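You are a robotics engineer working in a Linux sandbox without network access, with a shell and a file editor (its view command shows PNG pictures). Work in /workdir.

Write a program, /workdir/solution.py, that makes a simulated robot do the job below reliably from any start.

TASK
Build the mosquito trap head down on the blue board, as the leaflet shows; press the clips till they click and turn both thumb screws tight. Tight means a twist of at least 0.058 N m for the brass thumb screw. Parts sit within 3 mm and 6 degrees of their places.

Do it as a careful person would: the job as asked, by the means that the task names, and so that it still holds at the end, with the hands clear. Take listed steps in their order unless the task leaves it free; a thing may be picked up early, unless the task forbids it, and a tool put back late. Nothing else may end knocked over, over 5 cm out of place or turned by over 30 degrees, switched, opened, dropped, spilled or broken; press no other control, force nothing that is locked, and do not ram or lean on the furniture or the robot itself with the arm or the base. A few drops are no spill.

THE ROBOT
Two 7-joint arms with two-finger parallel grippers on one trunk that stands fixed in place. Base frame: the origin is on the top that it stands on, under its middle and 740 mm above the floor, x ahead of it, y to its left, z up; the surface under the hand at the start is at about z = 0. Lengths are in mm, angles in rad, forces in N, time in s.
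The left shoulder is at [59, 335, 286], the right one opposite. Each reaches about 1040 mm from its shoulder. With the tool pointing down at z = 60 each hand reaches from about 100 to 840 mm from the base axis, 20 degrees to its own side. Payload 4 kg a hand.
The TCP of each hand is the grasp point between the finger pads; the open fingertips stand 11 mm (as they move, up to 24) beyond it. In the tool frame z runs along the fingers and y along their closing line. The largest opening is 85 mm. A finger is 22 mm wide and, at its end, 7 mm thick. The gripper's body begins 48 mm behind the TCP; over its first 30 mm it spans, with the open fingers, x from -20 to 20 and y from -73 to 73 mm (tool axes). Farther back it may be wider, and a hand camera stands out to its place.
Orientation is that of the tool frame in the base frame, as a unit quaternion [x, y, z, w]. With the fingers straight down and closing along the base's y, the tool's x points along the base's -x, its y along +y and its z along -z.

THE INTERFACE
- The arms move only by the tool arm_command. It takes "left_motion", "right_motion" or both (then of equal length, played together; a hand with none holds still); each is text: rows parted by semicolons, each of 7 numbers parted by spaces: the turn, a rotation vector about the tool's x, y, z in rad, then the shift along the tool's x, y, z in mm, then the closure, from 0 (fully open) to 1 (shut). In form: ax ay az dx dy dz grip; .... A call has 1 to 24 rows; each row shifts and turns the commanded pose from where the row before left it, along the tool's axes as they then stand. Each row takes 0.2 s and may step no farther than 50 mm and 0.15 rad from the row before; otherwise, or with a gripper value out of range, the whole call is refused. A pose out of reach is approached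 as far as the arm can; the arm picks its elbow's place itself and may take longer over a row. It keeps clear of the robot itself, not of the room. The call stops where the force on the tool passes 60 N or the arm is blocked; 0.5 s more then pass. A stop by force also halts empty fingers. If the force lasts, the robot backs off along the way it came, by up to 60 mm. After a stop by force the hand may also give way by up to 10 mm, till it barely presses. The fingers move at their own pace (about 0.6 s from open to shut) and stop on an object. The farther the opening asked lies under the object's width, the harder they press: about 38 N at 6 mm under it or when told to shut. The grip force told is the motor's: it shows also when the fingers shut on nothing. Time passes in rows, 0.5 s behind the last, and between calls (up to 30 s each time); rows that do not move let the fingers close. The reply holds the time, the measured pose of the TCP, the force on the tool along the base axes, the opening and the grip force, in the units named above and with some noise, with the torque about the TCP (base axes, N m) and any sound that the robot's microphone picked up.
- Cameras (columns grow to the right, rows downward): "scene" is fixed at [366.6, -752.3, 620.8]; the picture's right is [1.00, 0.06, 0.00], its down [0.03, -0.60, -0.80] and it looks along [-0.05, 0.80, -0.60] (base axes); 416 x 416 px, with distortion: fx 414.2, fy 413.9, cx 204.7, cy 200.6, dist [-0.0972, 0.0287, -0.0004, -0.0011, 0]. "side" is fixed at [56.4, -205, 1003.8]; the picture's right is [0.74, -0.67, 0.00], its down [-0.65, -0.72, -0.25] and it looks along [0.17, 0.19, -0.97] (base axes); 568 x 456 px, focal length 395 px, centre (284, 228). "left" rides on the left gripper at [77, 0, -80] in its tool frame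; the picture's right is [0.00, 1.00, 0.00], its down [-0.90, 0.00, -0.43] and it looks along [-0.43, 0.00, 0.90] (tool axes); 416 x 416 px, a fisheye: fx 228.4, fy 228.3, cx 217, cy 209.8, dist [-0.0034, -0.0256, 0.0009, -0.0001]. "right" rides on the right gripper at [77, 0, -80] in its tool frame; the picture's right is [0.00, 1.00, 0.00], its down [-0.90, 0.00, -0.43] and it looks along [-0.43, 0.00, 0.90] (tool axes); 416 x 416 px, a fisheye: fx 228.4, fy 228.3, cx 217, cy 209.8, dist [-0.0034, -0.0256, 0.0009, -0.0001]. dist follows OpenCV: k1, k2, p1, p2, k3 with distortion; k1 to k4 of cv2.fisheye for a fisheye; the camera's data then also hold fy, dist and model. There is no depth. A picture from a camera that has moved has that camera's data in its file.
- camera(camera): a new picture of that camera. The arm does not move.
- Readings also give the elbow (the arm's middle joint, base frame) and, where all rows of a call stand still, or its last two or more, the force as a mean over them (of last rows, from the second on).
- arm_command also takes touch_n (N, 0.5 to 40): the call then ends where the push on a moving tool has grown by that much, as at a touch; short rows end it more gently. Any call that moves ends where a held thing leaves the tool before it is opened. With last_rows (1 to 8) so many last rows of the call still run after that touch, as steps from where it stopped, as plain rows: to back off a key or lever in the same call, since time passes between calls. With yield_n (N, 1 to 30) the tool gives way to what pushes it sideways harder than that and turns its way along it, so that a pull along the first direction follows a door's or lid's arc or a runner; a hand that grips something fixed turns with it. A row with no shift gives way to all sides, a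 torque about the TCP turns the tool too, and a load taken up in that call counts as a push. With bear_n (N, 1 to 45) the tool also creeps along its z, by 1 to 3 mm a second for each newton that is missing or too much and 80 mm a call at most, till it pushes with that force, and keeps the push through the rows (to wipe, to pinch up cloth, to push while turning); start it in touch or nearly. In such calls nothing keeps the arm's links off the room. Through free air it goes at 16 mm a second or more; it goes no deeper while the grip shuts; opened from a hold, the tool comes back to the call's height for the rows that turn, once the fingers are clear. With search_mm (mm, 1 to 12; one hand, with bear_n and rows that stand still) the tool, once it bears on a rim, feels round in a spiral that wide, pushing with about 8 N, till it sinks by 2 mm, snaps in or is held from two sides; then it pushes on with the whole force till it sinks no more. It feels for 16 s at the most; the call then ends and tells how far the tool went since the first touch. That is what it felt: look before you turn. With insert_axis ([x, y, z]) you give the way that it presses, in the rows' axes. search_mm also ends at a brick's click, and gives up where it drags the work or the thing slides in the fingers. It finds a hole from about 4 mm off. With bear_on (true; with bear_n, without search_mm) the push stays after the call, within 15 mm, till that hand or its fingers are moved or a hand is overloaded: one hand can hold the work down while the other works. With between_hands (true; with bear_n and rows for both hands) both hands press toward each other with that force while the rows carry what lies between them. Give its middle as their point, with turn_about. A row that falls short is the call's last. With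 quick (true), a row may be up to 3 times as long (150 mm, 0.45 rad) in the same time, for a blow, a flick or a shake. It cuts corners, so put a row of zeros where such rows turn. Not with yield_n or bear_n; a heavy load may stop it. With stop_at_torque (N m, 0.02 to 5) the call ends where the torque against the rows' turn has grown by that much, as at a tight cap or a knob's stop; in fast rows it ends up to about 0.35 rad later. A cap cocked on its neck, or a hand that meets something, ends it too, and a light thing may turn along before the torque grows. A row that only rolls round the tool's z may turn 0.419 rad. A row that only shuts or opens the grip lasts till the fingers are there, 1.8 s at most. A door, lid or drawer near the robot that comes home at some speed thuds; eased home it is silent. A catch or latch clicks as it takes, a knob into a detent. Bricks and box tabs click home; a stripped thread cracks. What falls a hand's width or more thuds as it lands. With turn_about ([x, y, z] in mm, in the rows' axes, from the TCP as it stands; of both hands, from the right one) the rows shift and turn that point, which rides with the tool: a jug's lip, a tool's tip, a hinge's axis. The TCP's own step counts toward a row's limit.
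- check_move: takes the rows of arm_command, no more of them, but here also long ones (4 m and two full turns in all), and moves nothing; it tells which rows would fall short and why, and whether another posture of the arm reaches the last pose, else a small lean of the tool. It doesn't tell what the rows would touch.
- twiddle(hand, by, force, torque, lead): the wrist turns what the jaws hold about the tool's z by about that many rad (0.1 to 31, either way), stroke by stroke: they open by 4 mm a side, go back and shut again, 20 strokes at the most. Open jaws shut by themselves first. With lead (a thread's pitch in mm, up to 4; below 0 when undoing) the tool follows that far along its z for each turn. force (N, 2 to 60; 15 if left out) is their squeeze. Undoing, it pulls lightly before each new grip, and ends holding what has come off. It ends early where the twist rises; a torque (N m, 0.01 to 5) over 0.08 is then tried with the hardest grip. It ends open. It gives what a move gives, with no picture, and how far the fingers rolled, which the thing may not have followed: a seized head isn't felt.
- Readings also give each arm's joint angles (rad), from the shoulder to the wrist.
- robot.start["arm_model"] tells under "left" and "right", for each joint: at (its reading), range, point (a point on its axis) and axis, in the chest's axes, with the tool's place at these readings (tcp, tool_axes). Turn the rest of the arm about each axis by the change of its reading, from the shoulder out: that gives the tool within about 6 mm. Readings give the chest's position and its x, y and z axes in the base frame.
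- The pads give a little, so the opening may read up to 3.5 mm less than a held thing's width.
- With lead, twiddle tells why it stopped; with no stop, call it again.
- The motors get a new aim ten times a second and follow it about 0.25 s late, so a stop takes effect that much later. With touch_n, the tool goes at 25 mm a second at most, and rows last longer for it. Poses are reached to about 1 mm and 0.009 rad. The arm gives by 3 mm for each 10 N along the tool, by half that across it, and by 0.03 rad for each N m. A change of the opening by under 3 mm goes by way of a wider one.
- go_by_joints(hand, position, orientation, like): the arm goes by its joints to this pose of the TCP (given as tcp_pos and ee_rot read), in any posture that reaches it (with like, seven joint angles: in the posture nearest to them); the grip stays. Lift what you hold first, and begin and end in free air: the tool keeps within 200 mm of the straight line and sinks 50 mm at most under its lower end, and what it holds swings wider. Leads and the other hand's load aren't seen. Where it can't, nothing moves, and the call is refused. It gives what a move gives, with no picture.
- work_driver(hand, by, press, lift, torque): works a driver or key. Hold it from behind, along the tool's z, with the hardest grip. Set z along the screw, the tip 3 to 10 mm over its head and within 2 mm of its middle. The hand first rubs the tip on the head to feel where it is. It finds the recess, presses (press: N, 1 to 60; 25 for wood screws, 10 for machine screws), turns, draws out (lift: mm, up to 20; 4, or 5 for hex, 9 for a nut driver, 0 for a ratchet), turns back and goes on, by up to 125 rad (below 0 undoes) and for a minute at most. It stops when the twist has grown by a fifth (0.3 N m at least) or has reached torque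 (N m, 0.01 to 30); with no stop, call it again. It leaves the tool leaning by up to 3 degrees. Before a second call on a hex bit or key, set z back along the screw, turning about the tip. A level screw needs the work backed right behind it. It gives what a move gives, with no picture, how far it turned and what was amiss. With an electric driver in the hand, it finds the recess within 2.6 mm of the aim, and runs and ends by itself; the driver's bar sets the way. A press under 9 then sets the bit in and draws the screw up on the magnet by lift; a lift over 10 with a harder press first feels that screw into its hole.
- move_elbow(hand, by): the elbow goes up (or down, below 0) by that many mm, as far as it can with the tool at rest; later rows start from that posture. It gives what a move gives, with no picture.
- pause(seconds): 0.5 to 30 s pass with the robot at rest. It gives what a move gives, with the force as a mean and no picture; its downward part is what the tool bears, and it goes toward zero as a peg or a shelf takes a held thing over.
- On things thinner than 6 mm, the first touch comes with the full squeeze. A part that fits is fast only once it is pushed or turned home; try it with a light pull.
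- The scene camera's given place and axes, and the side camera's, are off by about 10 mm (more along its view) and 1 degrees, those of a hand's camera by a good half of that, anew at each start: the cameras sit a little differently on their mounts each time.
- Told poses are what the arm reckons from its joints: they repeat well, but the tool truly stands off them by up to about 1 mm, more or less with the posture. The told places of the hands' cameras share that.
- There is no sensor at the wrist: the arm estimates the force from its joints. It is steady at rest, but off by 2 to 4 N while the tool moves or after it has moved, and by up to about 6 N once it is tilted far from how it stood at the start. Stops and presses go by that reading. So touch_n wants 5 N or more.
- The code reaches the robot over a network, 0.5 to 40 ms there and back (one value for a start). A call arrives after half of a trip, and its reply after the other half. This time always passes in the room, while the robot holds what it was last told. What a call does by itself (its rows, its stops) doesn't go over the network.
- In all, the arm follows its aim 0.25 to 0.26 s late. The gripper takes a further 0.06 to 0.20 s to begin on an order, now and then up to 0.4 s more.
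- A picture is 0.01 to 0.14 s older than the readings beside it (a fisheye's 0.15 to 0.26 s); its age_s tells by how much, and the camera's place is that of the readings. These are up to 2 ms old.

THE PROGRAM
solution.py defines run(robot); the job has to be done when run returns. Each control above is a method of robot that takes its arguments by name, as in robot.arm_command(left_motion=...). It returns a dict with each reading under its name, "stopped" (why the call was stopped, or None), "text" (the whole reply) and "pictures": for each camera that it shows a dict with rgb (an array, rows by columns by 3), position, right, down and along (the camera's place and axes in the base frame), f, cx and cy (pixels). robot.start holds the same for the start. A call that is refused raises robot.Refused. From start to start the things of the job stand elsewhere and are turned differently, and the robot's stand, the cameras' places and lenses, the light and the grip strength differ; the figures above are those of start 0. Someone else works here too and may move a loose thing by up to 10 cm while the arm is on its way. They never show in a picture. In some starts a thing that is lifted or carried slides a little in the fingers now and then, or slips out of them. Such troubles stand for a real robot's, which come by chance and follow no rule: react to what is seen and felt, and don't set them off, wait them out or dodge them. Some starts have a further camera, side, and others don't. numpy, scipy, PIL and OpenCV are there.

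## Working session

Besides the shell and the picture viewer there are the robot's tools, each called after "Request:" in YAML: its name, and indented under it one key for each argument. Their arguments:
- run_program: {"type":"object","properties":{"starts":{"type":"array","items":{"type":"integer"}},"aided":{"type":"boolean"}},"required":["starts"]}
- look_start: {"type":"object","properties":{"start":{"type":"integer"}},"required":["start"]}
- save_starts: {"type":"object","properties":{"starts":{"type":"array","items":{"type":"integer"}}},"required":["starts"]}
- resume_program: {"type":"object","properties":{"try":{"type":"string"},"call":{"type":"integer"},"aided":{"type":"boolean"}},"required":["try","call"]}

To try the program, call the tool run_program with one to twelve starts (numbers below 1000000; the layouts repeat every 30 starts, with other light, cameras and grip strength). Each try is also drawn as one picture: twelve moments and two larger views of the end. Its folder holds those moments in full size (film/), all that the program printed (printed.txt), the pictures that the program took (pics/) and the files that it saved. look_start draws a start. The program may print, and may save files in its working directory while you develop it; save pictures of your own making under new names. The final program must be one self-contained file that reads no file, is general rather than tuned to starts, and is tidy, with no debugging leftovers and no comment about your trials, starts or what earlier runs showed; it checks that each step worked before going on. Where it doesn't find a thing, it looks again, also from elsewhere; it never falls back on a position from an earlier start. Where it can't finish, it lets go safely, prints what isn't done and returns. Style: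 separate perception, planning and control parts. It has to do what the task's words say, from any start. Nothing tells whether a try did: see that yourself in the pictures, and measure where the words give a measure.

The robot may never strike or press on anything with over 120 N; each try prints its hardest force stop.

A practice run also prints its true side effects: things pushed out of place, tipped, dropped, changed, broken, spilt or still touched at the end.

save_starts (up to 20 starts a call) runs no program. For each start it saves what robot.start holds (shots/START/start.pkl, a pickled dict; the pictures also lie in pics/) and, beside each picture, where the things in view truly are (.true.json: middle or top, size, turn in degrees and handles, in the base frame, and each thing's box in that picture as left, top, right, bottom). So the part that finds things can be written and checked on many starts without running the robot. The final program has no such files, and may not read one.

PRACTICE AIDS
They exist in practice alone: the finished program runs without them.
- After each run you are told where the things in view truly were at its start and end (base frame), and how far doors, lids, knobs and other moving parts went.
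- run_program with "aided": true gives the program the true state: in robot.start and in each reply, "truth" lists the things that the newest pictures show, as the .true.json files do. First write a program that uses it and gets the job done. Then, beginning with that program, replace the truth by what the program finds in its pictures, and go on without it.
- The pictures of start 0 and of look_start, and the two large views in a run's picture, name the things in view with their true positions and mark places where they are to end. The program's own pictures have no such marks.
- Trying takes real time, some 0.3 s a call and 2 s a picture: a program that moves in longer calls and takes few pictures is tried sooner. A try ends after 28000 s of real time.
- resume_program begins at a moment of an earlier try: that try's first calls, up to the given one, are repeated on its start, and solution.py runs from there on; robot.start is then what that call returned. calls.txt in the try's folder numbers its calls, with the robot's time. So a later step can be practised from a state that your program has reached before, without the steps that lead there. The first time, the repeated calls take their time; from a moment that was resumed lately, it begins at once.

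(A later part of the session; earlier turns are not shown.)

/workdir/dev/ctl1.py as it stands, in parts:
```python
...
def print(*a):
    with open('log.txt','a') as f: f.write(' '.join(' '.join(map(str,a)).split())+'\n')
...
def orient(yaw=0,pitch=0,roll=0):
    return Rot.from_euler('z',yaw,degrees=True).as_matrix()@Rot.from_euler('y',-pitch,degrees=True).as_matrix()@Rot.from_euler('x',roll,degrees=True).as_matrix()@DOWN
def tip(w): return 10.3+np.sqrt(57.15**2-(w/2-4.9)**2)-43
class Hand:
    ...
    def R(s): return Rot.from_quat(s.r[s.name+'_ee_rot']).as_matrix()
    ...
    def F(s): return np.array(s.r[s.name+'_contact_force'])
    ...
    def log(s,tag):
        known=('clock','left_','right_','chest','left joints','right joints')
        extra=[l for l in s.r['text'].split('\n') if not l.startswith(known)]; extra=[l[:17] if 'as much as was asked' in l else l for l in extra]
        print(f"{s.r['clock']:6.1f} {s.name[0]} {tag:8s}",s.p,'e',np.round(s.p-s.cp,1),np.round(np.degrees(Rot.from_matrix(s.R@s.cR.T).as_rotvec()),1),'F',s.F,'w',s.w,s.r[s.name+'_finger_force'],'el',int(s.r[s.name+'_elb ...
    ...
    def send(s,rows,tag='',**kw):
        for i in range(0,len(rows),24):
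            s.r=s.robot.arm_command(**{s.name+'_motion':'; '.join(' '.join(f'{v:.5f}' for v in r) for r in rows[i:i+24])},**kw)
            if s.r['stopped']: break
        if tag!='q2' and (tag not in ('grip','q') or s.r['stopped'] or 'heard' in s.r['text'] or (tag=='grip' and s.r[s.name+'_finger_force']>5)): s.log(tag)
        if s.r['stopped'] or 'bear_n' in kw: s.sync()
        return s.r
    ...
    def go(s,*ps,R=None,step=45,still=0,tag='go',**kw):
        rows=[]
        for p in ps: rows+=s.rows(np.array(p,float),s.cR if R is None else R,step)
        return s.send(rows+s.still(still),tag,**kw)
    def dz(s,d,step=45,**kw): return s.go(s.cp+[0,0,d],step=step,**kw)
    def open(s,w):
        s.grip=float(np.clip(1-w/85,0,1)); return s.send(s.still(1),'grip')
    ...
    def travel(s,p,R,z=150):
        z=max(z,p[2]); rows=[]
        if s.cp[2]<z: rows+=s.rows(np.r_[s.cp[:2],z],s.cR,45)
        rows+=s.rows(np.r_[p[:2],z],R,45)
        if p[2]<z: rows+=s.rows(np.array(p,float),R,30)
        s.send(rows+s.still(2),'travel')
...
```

Request:
run_program:
  starts: [1,2,3,4,5,6]

```text
start 1: the program ran to its end; ended at 13 s after 15 calls; force stops 0; side effects: none; picture: runs/020_start1/film.png
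truly, at the start (base frame, mm): small square fan middle [360.0, 312.0, 20.0], turned -90.0 degrees; funnel cover middle [280.0, -238.0, 42.0], turned -90.0 degrees; lithium cell middle [248.0, 152.0, 21.0], turned -90.0 degrees; round led disc middle [330.0, 169.0, 22.0], turned -90.0 degrees; purple light dome middle [470.0, 42.0, 25.0], turned -90.0 degrees; side post middle [265.0, 232.0, 30.0], turned -90.0 degrees; side post middle [265.0, 277.0, 30.0], turned -90.0 degrees; fan housing middle [445.0, 212.0, 31.0], turned -90.0 degrees; brass thumb screw middle [475.0, -18.0, 31.0], turned -90.0 degrees; brass thumb screw middle [475.0, -68.0, 31.0], turned -90.0 degrees; grey catch cage middle [435.0, -178.0, 41.0], turned -90.0 degrees; studded bottom plate middle [435.0, -321.0, 22.0], turned -90.0 degrees; rubber foot middle [238.0, -333.0, 19.0], turned -90.0 degrees; rubber foot middle [272.0, -369.0, 19.0], turned -90.0 degrees; rubber foot middle [306.0, -333.0, 19.0], turned -90.0 degrees; rubber foot middle [340.0, -369.0, 19.0], turned -90.0 degrees
truly, at the end (base frame, mm): small square fan middle [360.0, 312.0, 20.0], turned -90.0 degrees; funnel cover middle [280.0, -238.0, 42.0], turned -90.0 degrees; lithium cell middle [248.0, 152.0, 21.0], turned -90.0 degrees; round led disc middle [330.0, 169.0, 22.0], turned -90.0 degrees; purple light dome middle [470.0, 42.0, 25.0], turned -90.0 degrees; side post middle [265.0, 232.0, 30.0], turned -90.0 degrees; side post middle [265.0, 277.0, 30.0], turned -90.0 degrees; fan housing middle [445.0, 212.0, 31.0], turned -90.0 degrees; brass thumb screw middle [475.0, -18.0, 31.0], turned -90.0 degrees; brass thumb screw middle [475.0, -68.0, 31.0], turned -90.0 degrees; grey catch cage middle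 [435.0, -178.0, 41.0], turned -90.0 degrees; studded bottom plate middle [435.0, -321.0, 22.0], turned -90.0 degrees; rubber foot middle [238.0, -333.0, 19.0], turned -90.0 degrees; rubber foot middle [272.0, -369.0, 19.0], turned -90.0 degrees; rubber foot middle [306.0, -333.0, 19.0], turned -90.0 degrees; rubber foot middle [340.0, -369.0, 19.0], turned -90.0 degrees

start 2: the program ran to its end; ended at 13 s after 15 calls; force stops 0; side effects: none; picture: runs/020_start2/film.png
truly, at the start (base frame, mm): small square fan middle [360.0, 312.0, 20.0], turned -90.0 degrees; funnel cover middle [280.0, -238.0, 42.0], turned -90.0 degrees; lithium cell middle [248.0, 152.0, 21.0], turned -90.0 degrees; round led disc middle [330.0, 169.0, 22.0], turned -90.0 degrees; purple light dome middle [470.0, 42.0, 25.0], turned -90.0 degrees; side post middle [265.0, 232.0, 30.0], turned -90.0 degrees; side post middle [265.0, 277.0, 30.0], turned -90.0 degrees; fan housing middle [445.0, 212.0, 31.0], turned -90.0 degrees; brass thumb screw middle [475.0, -18.0, 31.0], turned -90.0 degrees; brass thumb screw middle [475.0, -68.0, 31.0], turned -90.0 degrees; grey catch cage middle [435.0, -178.0, 41.0], turned -90.0 degrees; studded bottom plate middle [435.0, -321.0, 22.0], turned -90.0 degrees; rubber foot middle [238.0, -333.0, 19.0], turned -90.0 degrees; rubber foot middle [272.0, -369.0, 19.0], turned -90.0 degrees; rubber foot middle [306.0, -333.0, 19.0], turned -90.0 degrees; rubber foot middle [340.0, -369.0, 19.0], turned -90.0 degrees
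truly, at the end (base frame, mm): small square fan middle [360.0, 312.0, 20.0], turned -90.0 degrees; funnel cover middle [280.0, -238.0, 42.0], turned -90.0 degrees; lithium cell middle [248.0, 152.0, 21.0], turned -90.0 degrees; round led disc middle [330.0, 169.0, 22.0], turned -90.0 degrees; purple light dome middle [470.0, 42.0, 25.0], turned -90.0 degrees; side post middle [265.0, 232.0, 30.0], turned -90.0 degrees; side post middle [265.0, 277.0, 30.0], turned -90.0 degrees; fan housing middle [445.0, 212.0, 31.0], turned -90.0 degrees; brass thumb screw middle [475.0, -18.0, 31.0], turned -90.0 degrees; brass thumb screw middle [475.0, -68.0, 31.0], turned -90.0 degrees; grey catch cage middle [435.0, -178.0, 41.0], turned -90.0 degrees; studded bottom plate middle [435.0, -321.0, 22.0], turned -90.0 degrees; rubber foot middle [238.0, -333.0, 19.0], turned -90.0 degrees; rubber foot middle [272.0, -369.0, 19.0], turned -90.0 degrees; rubber foot middle [306.0, -333.0, 19.0], turned -90.0 degrees; rubber foot middle [340.0, -369.0, 19.0], turned -90.0 degrees

start 3: the program ran to its end; ended at 13 s after 15 calls; force stops 0; side effects: none; picture: runs/020_start3/film.png
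truly, at the start (base frame, mm): small square fan middle [360.0, 312.0, 20.0], turned -90.0 degrees; funnel cover middle [280.0, -238.0, 42.0], turned -90.0 degrees; lithium cell middle [248.0, 152.0, 21.0], turned -90.0 degrees; round led disc middle [330.0, 169.0, 22.0], turned -90.0 degrees; purple light dome middle [470.0, 42.0, 25.0], turned -90.0 degrees; side post middle [265.0, 232.0, 30.0], turned -90.0 degrees; side post middle [265.0, 277.0, 30.0], turned -90.0 degrees; fan housing middle [445.0, 212.0, 31.0], turned -90.0 degrees; brass thumb screw middle [475.0, -18.0, 31.0], turned -90.0 degrees; brass thumb screw middle [475.0, -68.0, 31.0], turned -90.0 degrees; grey catch cage middle [435.0, -178.0, 41.0], turned -90.0 degrees; studded bottom plate middle [435.0, -321.0, 22.0], turned -90.0 degrees; rubber foot middle [238.0, -333.0, 19.0], turned -90.0 degrees; rubber foot middle [272.0, -369.0, 19.0], turned -90.0 degrees; rubber foot middle [306.0, -333.0, 19.0], turned -90.0 degrees; rubber foot middle [340.0, -369.0, 19.0], turned -90.0 degrees
truly, at the end (base frame, mm): small square fan middle [360.0, 312.0, 20.0], turned -90.0 degrees; funnel cover middle [280.0, -238.0, 42.0], turned -90.0 degrees; lithium cell middle [248.0, 152.0, 21.0], turned -90.0 degrees; round led disc middle [330.0, 169.0, 22.0], turned -90.0 degrees; purple light dome middle [470.0, 42.0, 25.0], turned -90.0 degrees; side post middle [265.0, 232.0, 30.0], turned -90.0 degrees; side post middle [265.0, 277.0, 30.0], turned -90.0 degrees; fan housing middle [445.0, 212.0, 31.0], turned -90.0 degrees; brass thumb screw middle [475.0, -18.0, 31.0], turned -90.0 degrees; brass thumb screw middle [475.0, -68.0, 31.0], turned -90.0 degrees; grey catch cage middle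 [435.0, -178.0, 41.0], turned -90.0 degrees; studded bottom plate middle [435.0, -321.0, 22.0], turned -90.0 degrees; rubber foot middle [238.0, -333.0, 19.0], turned -90.0 degrees; rubber foot middle [272.0, -369.0, 19.0], turned -90.0 degrees; rubber foot middle [306.0, -333.0, 19.0], turned -90.0 degrees; rubber foot middle [340.0, -369.0, 19.0], turned -90.0 degrees

start 4: the program ran to its end; ended at 12 s after 15 calls; force stops 0; side effects: none; picture: runs/020_start4/film.png
truly, at the start (base frame, mm): small square fan middle [360.0, 312.0, 20.0], turned -90.0 degrees; funnel cover middle [280.0, -238.0, 42.0], turned -90.0 degrees; lithium cell middle [248.0, 152.0, 21.0], turned -90.0 degrees; round led disc middle [330.0, 169.0, 22.0], turned -90.0 degrees; purple light dome middle [470.0, 42.0, 25.0], turned -90.0 degrees; side post middle [265.0, 232.0, 30.0], turned -90.0 degrees; side post middle [265.0, 277.0, 30.0], turned -90.0 degrees; fan housing middle [445.0, 212.0, 31.0], turned -90.0 degrees; brass thumb screw middle [475.0, -18.0, 31.0], turned -90.0 degrees; brass thumb screw middle [475.0, -68.0, 31.0], turned -90.0 degrees; grey catch cage middle [435.0, -178.0, 41.0], turned -90.0 degrees; studded bottom plate middle [435.0, -321.0, 22.0], turned -90.0 degrees; rubber foot middle [238.0, -333.0, 19.0], turned -90.0 degrees; rubber foot middle [272.0, -369.0, 19.0], turned -90.0 degrees; rubber foot middle [306.0, -333.0, 19.0], turned -90.0 degrees; rubber foot middle [340.0, -369.0, 19.0], turned -90.0 degrees
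truly, at the end (base frame, mm): small square fan middle [360.0, 312.0, 20.0], turned -90.0 degrees; funnel cover middle [280.0, -238.0, 42.0], turned -90.0 degrees; lithium cell middle [248.0, 152.0, 21.0], turned -90.0 degrees; round led disc middle [330.0, 169.0, 22.0], turned -90.0 degrees; purple light dome middle [470.0, 42.0, 25.0], turned -90.0 degrees; side post middle [265.0, 232.0, 30.0], turned -90.0 degrees; side post middle [265.0, 277.0, 30.0], turned -90.0 degrees; fan housing middle [445.0, 212.0, 31.0], turned -90.0 degrees; brass thumb screw middle [475.0, -18.0, 31.0], turned -90.0 degrees; brass thumb screw middle [475.0, -68.0, 31.0], turned -90.0 degrees; grey catch cage middle [435.0, -178.0, 41.0], turned -90.0 degrees; studded bottom plate middle [435.0, -321.0, 22.0], turned -90.0 degrees; rubber foot middle [238.0, -333.0, 19.0], turned -90.0 degrees; rubber foot middle [272.0, -369.0, 19.0], turned -90.0 degrees; rubber foot middle [306.0, -333.0, 19.0], turned -90.0 degrees; rubber foot middle [340.0, -369.0, 19.0], turned -90.0 degrees

start 5: the program ran to its end; ended at 12 s after 15 calls; force stops 0; side effects: none; picture: runs/020_start5/film.png
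truly, at the start (base frame, mm): small square fan middle [360.0, 312.0, 20.0], turned -90.0 degrees; funnel cover middle [280.0, -238.0, 42.0], turned -90.0 degrees; lithium cell middle [248.0, 152.0, 21.0], turned -90.0 degrees; round led disc middle [330.0, 169.0, 22.0], turned -90.0 degrees; purple light dome middle [470.0, 42.0, 25.0], turned -90.0 degrees; side post middle [265.0, 232.0, 30.0], turned -90.0 degrees; side post middle [265.0, 277.0, 30.0], turned -90.0 degrees; fan housing middle [445.0, 212.0, 31.0], turned -90.0 degrees; brass thumb screw middle [475.0, -18.0, 31.0], turned -90.0 degrees; brass thumb screw middle [475.0, -68.0, 31.0], turned -90.0 degrees; grey catch cage middle [435.0, -178.0, 41.0], turned -90.0 degrees; studded bottom plate middle [435.0, -321.0, 22.0], turned -90.0 degrees; rubber foot middle [238.0, -333.0, 19.0], turned -90.0 degrees; rubber foot middle [272.0, -369.0, 19.0], turned -90.0 degrees; rubber foot middle [306.0, -333.0, 19.0], turned -90.0 degrees; rubber foot middle [340.0, -369.0, 19.0], turned -90.0 degrees
truly, at the end (base frame, mm): small square fan middle [360.0, 312.0, 20.0], turned -90.0 degrees; funnel cover middle [280.0, -238.0, 42.0], turned -90.0 degrees; lithium cell middle [248.0, 152.0, 21.0], turned -90.0 degrees; round led disc middle [330.0, 169.0, 22.0], turned -90.0 degrees; purple light dome middle [470.0, 42.0, 25.0], turned -90.0 degrees; side post middle [265.0, 232.0, 30.0], turned -90.0 degrees; side post middle [265.0, 277.0, 30.0], turned -90.0 degrees; fan housing middle [445.0, 212.0, 31.0], turned -90.0 degrees; brass thumb screw middle [475.0, -18.0, 31.0], turned -90.0 degrees; brass thumb screw middle [475.0, -68.0, 31.0], turned -90.0 degrees; grey catch cage middle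 [435.0, -178.0, 41.0], turned -90.0 degrees; studded bottom plate middle [435.0, -321.0, 22.0], turned -90.0 degrees; rubber foot middle [238.0, -333.0, 19.0], turned -90.0 degrees; rubber foot middle [272.0, -369.0, 19.0], turned -90.0 degrees; rubber foot middle [306.0, -333.0, 19.0], turned -90.0 degrees; rubber foot middle [340.0, -369.0, 19.0], turned -90.0 degrees

start 6: the program ran to its end; ended at 13 s after 15 calls; force stops 0; side effects: none; picture: runs/020_start6/film.png
truly, at the start (base frame, mm): small square fan middle [360.0, 312.0, 20.0], turned -90.0 degrees; funnel cover middle [280.0, -238.0, 42.0], turned -90.0 degrees; lithium cell middle [248.0, 152.0, 21.0], turned -90.0 degrees; round led disc middle [330.0, 169.0, 22.0], turned -90.0 degrees; purple light dome middle [470.0, 42.0, 25.0], turned -90.0 degrees; side post middle [265.0, 232.0, 30.0], turned -90.0 degrees; side post middle [265.0, 277.0, 30.0], turned -90.0 degrees; fan housing middle [445.0, 212.0, 31.0], turned -90.0 degrees; brass thumb screw middle [475.0, -18.0, 31.0], turned -90.0 degrees; brass thumb screw middle [475.0, -68.0, 31.0], turned -90.0 degrees; grey catch cage middle [435.0, -178.0, 41.0], turned -90.0 degrees; studded bottom plate middle [435.0, -321.0, 22.0], turned -90.0 degrees; rubber foot middle [238.0, -333.0, 19.0], turned -90.0 degrees; rubber foot middle [272.0, -369.0, 19.0], turned -90.0 degrees; rubber foot middle [306.0, -333.0, 19.0], turned -90.0 degrees; rubber foot middle [340.0, -369.0, 19.0], turned -90.0 degrees
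truly, at the end (base frame, mm): small square fan middle [360.0, 312.0, 20.0], turned -90.0 degrees; funnel cover middle [280.0, -238.0, 42.0], turned -90.0 degrees; lithium cell middle [248.0, 152.0, 21.0], turned -90.0 degrees; round led disc middle [330.0, 169.0, 22.0], turned -90.0 degrees; purple light dome middle [470.0, 42.0, 25.0], turned -90.0 degrees; side post middle [265.0, 232.0, 30.0], turned -90.0 degrees; side post middle [265.0, 277.0, 30.0], turned -90.0 degrees; fan housing middle [445.0, 212.0, 31.0], turned -90.0 degrees; brass thumb screw middle [475.0, -18.0, 31.0], turned -90.0 degrees; brass thumb screw middle [475.0, -68.0, 31.0], turned -90.0 degrees; grey catch cage middle [435.0, -178.0, 41.0], turned -90.0 degrees; studded bottom plate middle [435.0, -321.0, 22.0], turned -90.0 degrees; rubber foot middle [238.0, -333.0, 19.0], turned -90.0 degrees; rubber foot middle [272.0, -369.0, 19.0], turned -90.0 degrees; rubber foot middle [306.0, -333.0, 19.0], turned -90.0 degrees; rubber foot middle [340.0, -369.0, 19.0], turned -90.0 degrees
```

```bash
cd /workdir; ls runs; cat runs/*_start1/log.txt runs/*_start2/log.txt; ls -l --time-style=full-iso runs/02*/film.png
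```

```text
003_start0
004_start0
005_start0
006_start0
007_start0
008_start0
009_start0
010_start0
011_start0
012_start0
013_start0
014_start0
015_start0
016_start0
017_start0
018_start0
019_start0
020_start1
020_start2
020_start3
020_start4
020_start5
020_start6
1.3 l both [410.3 239.5 220.2] e [ 0.3 -0.5 0.2] [0. 0. 0.] F [-2. 1.2 -1.9] w 85.2 0.1 el 363
1.3 r both [ 409.6 -239.9 219.8] e [-0.4 0.1 -0.2] [ 0. -0.1 -0.1] F [-0.6 1.9 0. ] w 85.2 0.1 el -456
[-0.239, 0.286, -0.613, 1.883, 0.188, 1.03, 2.69]
3.2 l elbow [410.1 239.6 220.2] e [ 0.1 -0.4 0.2] [0. 0. 0.] F [-0.4 0.5 -0.5] w 85.2 0.1 el 314 ['left hand out of reach, approached as far as the arm can: row 1']
[0.222, 0.229, -0.033, 1.899, 0.009, 1.014, 2.883]
[-0.625, 0.517, -1.257, 1.878, 0.541, 1.148, 2.313]
5.1 r elbow [ 409.9 -239.6 220.1] e [-0.1 0.4 0.1] [ 0. -0.1 0. ] F [-0.1 1.2 -0.2] w 85.2 0.0 el -370 ['right hand out of reach, approached as far as the arm can: row 1']
[-0.284, 0.295, -0.672, 1.885, 0.213, 1.031, 2.663]
6.6 l both [389.9 109.2 199.7] e [-0.1 -0.8 -0.3] [0. 0. 0.] F [-0.3 2.8 0.2] w 50.4 0.2 el 267
6.6 r both [ 389.7 -129. 199.7] e [-0.3 1. -0.3] [ 0. -0.1 0. ] F [-0.6 1.5 -0.6] w 50.1 0.0 el -331
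8.5 l both [400. 300.2 200.3] e [0. 0.2 0.3] [-0.1 0. 0. ] F [-0.4 1.6 -1. ] w 24.3 0.1 el 329
8.5 r both [309.9 -77.8 109.3] e [-0.1 0.2 -0.7] [ 0. -0.1 0. ] F [-0.4 1.3 -0.3] w 24.0 0.1 el -272
10.6 l both [400.1 300. 200.3] e [0.1 0. 0.3] [0. 0. 0.] F [-0.1 2.2 -1.7] w 24.3 0.1 el 329
10.6 r both [ 399.6 -299.8 199.7] e [-0.4 0.2 -0.3] [0.1 0. 0. ] F [-0.8 0.3 -0.1] w 24.0 0.1 el -387
13.3 l both [309.9 -78.4 110.3] e [-0.1 -0.4 0.3] [-0.1 0.1 0.1] F [-1.3 0.6 -0.9] w 66.0 0.2 el 135
13.3 r both [ 399.5 -299.9 199.8] e [-0.5 0.1 -0.2] [ 0. 0. -0.1] F [-0.7 0.3 0.1] w 66.0 0.1 el -387
1.7 l both [410.3 240.1 219.7] e [ 0.3 0.1 -0.3] [ 0.1 -0.1 -0.1] F [-0.5 -0.6 -1.8] w 85.3 0.0 el 361
1.7 r both [ 410.1 -240.2 219.6] e [ 0.1 -0.2 -0.4] [0. 0. 0.] F [-0.4 -1.3 0.8] w 85.3 0.2 el -454
[-0.22, 0.279, -0.586, 1.887, 0.182, 1.025, 2.7]
2.5 l elbow [410.4 240.1 219.9] e [ 0.4 0.1 -0.1] [ 0.1 -0.1 -0.1] F [-0.3 -0.7 -1.6] w 85.3 0.1 el 361 ['left hand out of reach, approached as far as the arm can: row 1']
[-0.22, 0.279, -0.586, 1.887, 0.182, 1.026, 2.7]
[-0.62, 0.51, -1.241, 1.876, 0.531, 1.145, 2.327]
4.6 r elbow [ 410.2 -240. 219.5] e [ 0.2 0. -0.5] [0. 0. 0.] F [-1.1 -0.5 0.6] w 85.3 0.0 el -360 ['right hand out of reach, approached as far as the arm can: row 1']
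[-0.218, 0.281, -0.583, 1.885, 0.178, 1.026, 2.704]
6.1 l both [390.1 109.8 199.7] e [ 0.1 -0.2 -0.3] [-0.1 0. 0. ] F [-0.4 -0.2 -0.3] w 50.3 0.0 el 316
6.1 r both [ 389.8 -129.4 199.6] e [-0.2 0.6 -0.4] [0. 0. 0.] F [ 0.2 -0.9 1.7] w 50.0 0.0 el -324
8.0 l both [400.2 300.1 200.2] e [0.2 0.1 0.2] [0. 0. 0.] F [ 0. -1.1 -0.5] w 24.5 0.1 el 377
8.0 r both [309.5 -78. 109.8] e [-0.5 0. -0.2] [0. 0. 0.] F [-0.3 0. 1.4] w 24.5 0.0 el -266
10.1 l both [400.2 299.8 200.1] e [ 0.2 -0.2 0.1] [0. 0. 0.] F [ 0.6 -0.3 -0.6] w 24.5 0.0 el 377
10.1 r both [ 399.5 -300.1 199.9] e [-0.5 -0.1 -0.1] [0. 0. 0.] F [-1.5 -0.8 1.1] w 24.5 0.0 el -378
12.8 l both [310.6 -78.4 109.7] e [ 0.6 -0.4 -0.3] [-0.1 0.1 0. ] F [-0.3 -0.2 -0.1] w 66.0 0.1 el 166
12.8 r both [ 399.3 -300.1 199.8] e [-0.7 -0.1 -0.2] [0. 0. 0.] F [-1.9 0.2 1.2] w 66.0 0.0 el -378
-rw-r--r-- 1 agent agent 840374 1970-01-01 00:00:00.000000000 +0000 runs/020_start1/film.png
-rw-r--r-- 1 agent agent 839472 1970-01-01 00:00:00.000000000 +0000 runs/020_start2/film.png
-rw-r--r-- 1 agent agent 828241 1970-01-01 00:00:00.000000000 +0000 runs/020_start3/film.png
-rw-r--r-- 1 agent agent 818711 1970-01-01 00:00:00.000000000 +0000 runs/020_start4/film.png
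-rw-r--r-- 1 agent agent 843429 1970-01-01 00:00:00.000000000 +0000 runs/020_start5/film.png
-rw-r--r-- 1 agent agent 818710 1970-01-01 00:00:00.000000000 +0000 runs/020_start6/film.png
```

```bash
cd /workdir; cat dev/ctl1.py > solution.py; cat >> solution.py <<'EOF'
import json
NP=[0]
def look(H,tag,cam=None):
    r=H.robot.camera(camera=cam or H.name); T=r['truth']; T=T['things'] if isinstance(T,dict) else T
    with open('looks.txt','a') as f: f.write(json.dumps(dict(tag=tag,cam=cam or H.name,clock=r['clock'],p=list(map(float,r[H.name+'_tcp_pos'])),q=list(map(float,r[H.name+'_ee_rot'])),w=r[H.name+'_grip_width'],truth=T))+'\n')
    return T
def near(T,name,p,far=1e9):
    c=[t for t in T if name in t['name']]
    if not c: return None
    t=min(c,key=lambda t:np.linalg.norm(np.array(t['centre'])[:len(p)]-p))
    return t if np.linalg.norm(np.array(t['centre'])[:len(p)]-p)<far else None
def fix(H):
    H.cp=H.cp+.4*(H.p-H.cp); H.cR=Rot.from_rotvec(.5*Rot.from_matrix(H.R@H.cR.T).as_rotvec()).as_matrix()@H.cR
def click(H,xy,z,tag,fmax=9):
    H.open(0); H.travel([*xy,z+23.7+3.5],orient(0),H.cp[2]); f0=H.F[2]; out=[]
    for i in range(16):
        H.dz(-1,tag='q2'); t=H.r['text']; out.append(f"{H.p[2]-23.7:.1f}/{H.F[2]-f0:.1f}"+(' *'+t.split('heard:')[1].split('\n')[0] if 'heard' in t else ''))
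        if 'heard' in t or H.F[2]-f0>fmax: break
    print('CLICK',tag,' | '.join(out))
def run(robot):
    L=Hand(robot,'left');R=Hand(robot,'right')
    L.go([410,240,220],R=orient(0),tag='q'); R.go([410,-240,220],R=orient(0),tag='q')
    for H in (L,R): H.r=robot.move_elbow(hand=H.name,by=100)
    S=np.array([300.,-78]); top=42
    jobs=[('cell',L,(248,152),0,18,18,90,0,4,5,(0,0),31,14),('disc',L,(330,169),0,21,22,0,0,24,2.5,(0,0),32,9),('dome',L,(470,42),0,22,44,90,0,26.5,2.5,(0,0),38,9),
      ('post',L,(265,232),0,35,14,0,-15,28.7,2.5,(0,-46),48,9),('post',L,(265,277),0,35,14,0,-15,28.7,2.5,(0,46),48,9),('housing',L,(445,212),-53.75,36,2.5,0,0,57,2.5,(0,0),24,9),
      ('fan',L,(360,312),0,17,50,0,0,69,2.5,(0,0),0,0),('cover',R,(280,-238),0,56,30,0,0,83.3,3,(0,0),0,0),
      ('screw',R,(475,-68),0,37,14,0,0,90.5,0,(-41,-41),0,0),('screw',R,(475,-18),0,37,14,0,0,90.5,0,(41,41),0,0),
      ('cage',R,(435,-178),-53.75,56,2.5,0,0,97.7,2.5,(0,0),70,9),('plate',R,(435,-321),0,22.5,36,0,0,151.5,2.5,(0,0),31,9),
      ('foot',R,(238,-333),0,17.5,16,0,-20,159.3,3,(-37,-37),25,6),('foot',R,(272,-369),0,17.5,16,0,-20,159.3,3,(-37,37),25,6),('foot',R,(306,-333),0,16,16,0,-12,159.3,3,(37,-37),25,6),('foot',R,(340,-369),0,16,16,0,0,159.3,3,(37,37),25,6)]
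    tops=dict(cell=42,disc=57,dome=65,post=78,housing=108,fan=108,cover=154,screw=154,cage=169,plate=183,foot=186)
    for name,H,xy,off,zt,w,yaw,pitch,lift,gap,at,ptop,fmax in jobs:
        print('==',name); O=orient(yaw,pitch); xy=np.array(xy,float); Z=max(top,72)+zt-12+25+15
        if name=='cover': L.travel([380,260,250],orient(0)); R.open(70); R.travel([*S,top+24+45],orient(0),200); look(R,'stack')
        if abs(H.r[H.name+'_elbow'][1])>460: H.r=robot.move_elbow(hand=H.name,by=100); H.log('elbow')
        H.open(min(85,w+16))
        for k in range(3):
            p=np.r_[xy+[0,off],zt]-O[:,2]*tip(w); H.travel(p+[0,0,45],O,Z); fix(H)
            T=look(H,'pre '+name); t=near(T,name,xy)
            if t is None: t=near(look(H,'scene','scene'),name,xy)
            d=np.array(t['centre'][:2])-xy; xy=xy+d
            if np.linalg.norm(d)<6: break
            print('MOVED',t); look(H,'scene','scene')
        a=(t['yaw']+90+45)%90-45 if name in('housing','cage','cover','plate','fan') else (t['yaw']+90+90)%180-90 if name in ('post','cell') else 0
        Og=orient(yaw+a,pitch); p=np.r_[xy+off*np.array([-np.sin(np.radians(a)),np.cos(np.radians(a))]),zt]-Og[:,2]*tip(w)
        H.go(p+[0,0,25],p,R=Og,step=10,still=1,tag='q'); H.open(max(0,w-10)); c0=np.array(t['centre'])-H.p
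        H.dz(25,step=8,tag='q',still=2); T=look(H,'lifted '+name); t=near(T,name,H.p+c0); print('lifted',H.w,t and (np.round(t['centre']-H.p-c0,1),t['yaw'],t['tilt']))
        p=np.r_[S+at+[0,off],zt+lift]-O[:,2]*tip(w); h=dict(cell=25,dome=28,fan=35,housing=20).get(name,16)
        H.travel(p+[0,0,h],O,Z); fix(H); T=look(H,'hover '+name); t=near(T,name,H.p+c0); print('hover',H.w,t and (np.round(t['centre']-H.p-c0,1),t['yaw'],t['tilt']))
        if H.w<w-2.2 or not t or np.linalg.norm(t['centre']-H.p-c0)>12: print('LOST'); look(H,'scene','scene'); H.dz(40); look(H,'lost'); continue
        if np.linalg.norm(t['centre']-H.p-c0)>1.8: print('SLID'); p=p-(t['centre']-H.p-c0)
        H.go(p+[0,0,gap+8],step=8,tag='q'); H.go(p+[0,0,gap-(3 if name=='screw' else 0)],step=1.5,touch_n=5,tag='set')
        if name=='screw':
            g=1-11.5/85; o=1-22/85; H.send([[0]*6+[g]]+[[0,0,.41,0,0,0,g]]*10+[[0]*6+[o]]+[[0,0,-.41,0,0,0,o]]*10,'stroke')
        H.open(w+(8 if name in('cell','fan') else 14)); H.dz(45 if name=='fan' else 25,tag='q'); top=tops[name]
        if fmax: click(H,S+at+([0,off] if name=='cage' else [0,0]),ptop+lift+(5 if name=='cell' else 1),name,fmax)
        H.grip=1-70/85; H.go([*H.cp[:2],top+24+25],tag='q'); H.go([*S,top+24+45],R=orient(0),still=2,tag='q'); T=look(H,'placed '+name)
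        t=near(T,name,np.r_[S+at,lift+25]); print('placed',t and (t['centre'],t['yaw'],t['tilt'])); t=near(T,'lamp head',S)
        if t: print('head',t['centre'],t['yaw']); S=np.array(t['centre'][:2])
        if t and t['tilt']>5: return
    R.dz(50)
EOF
sed -i 's/if tag!=.q2. and (tag not in (.grip.,.q.)/if tag!="q2" and ("reach" in s.r["text"] or tag not in ("grip","q","travel")/' solution.py; grep -n '"reach" in' solution.py
```

```text
41:        if tag!="q2" and ("reach" in s.r["text"] or tag not in ("grip","q","travel") or s.r['stopped'] or 'heard' in s.r['text'] or (tag=='grip' and s.r[s.name+'_finger_force']>5)): s.log(tag)
```

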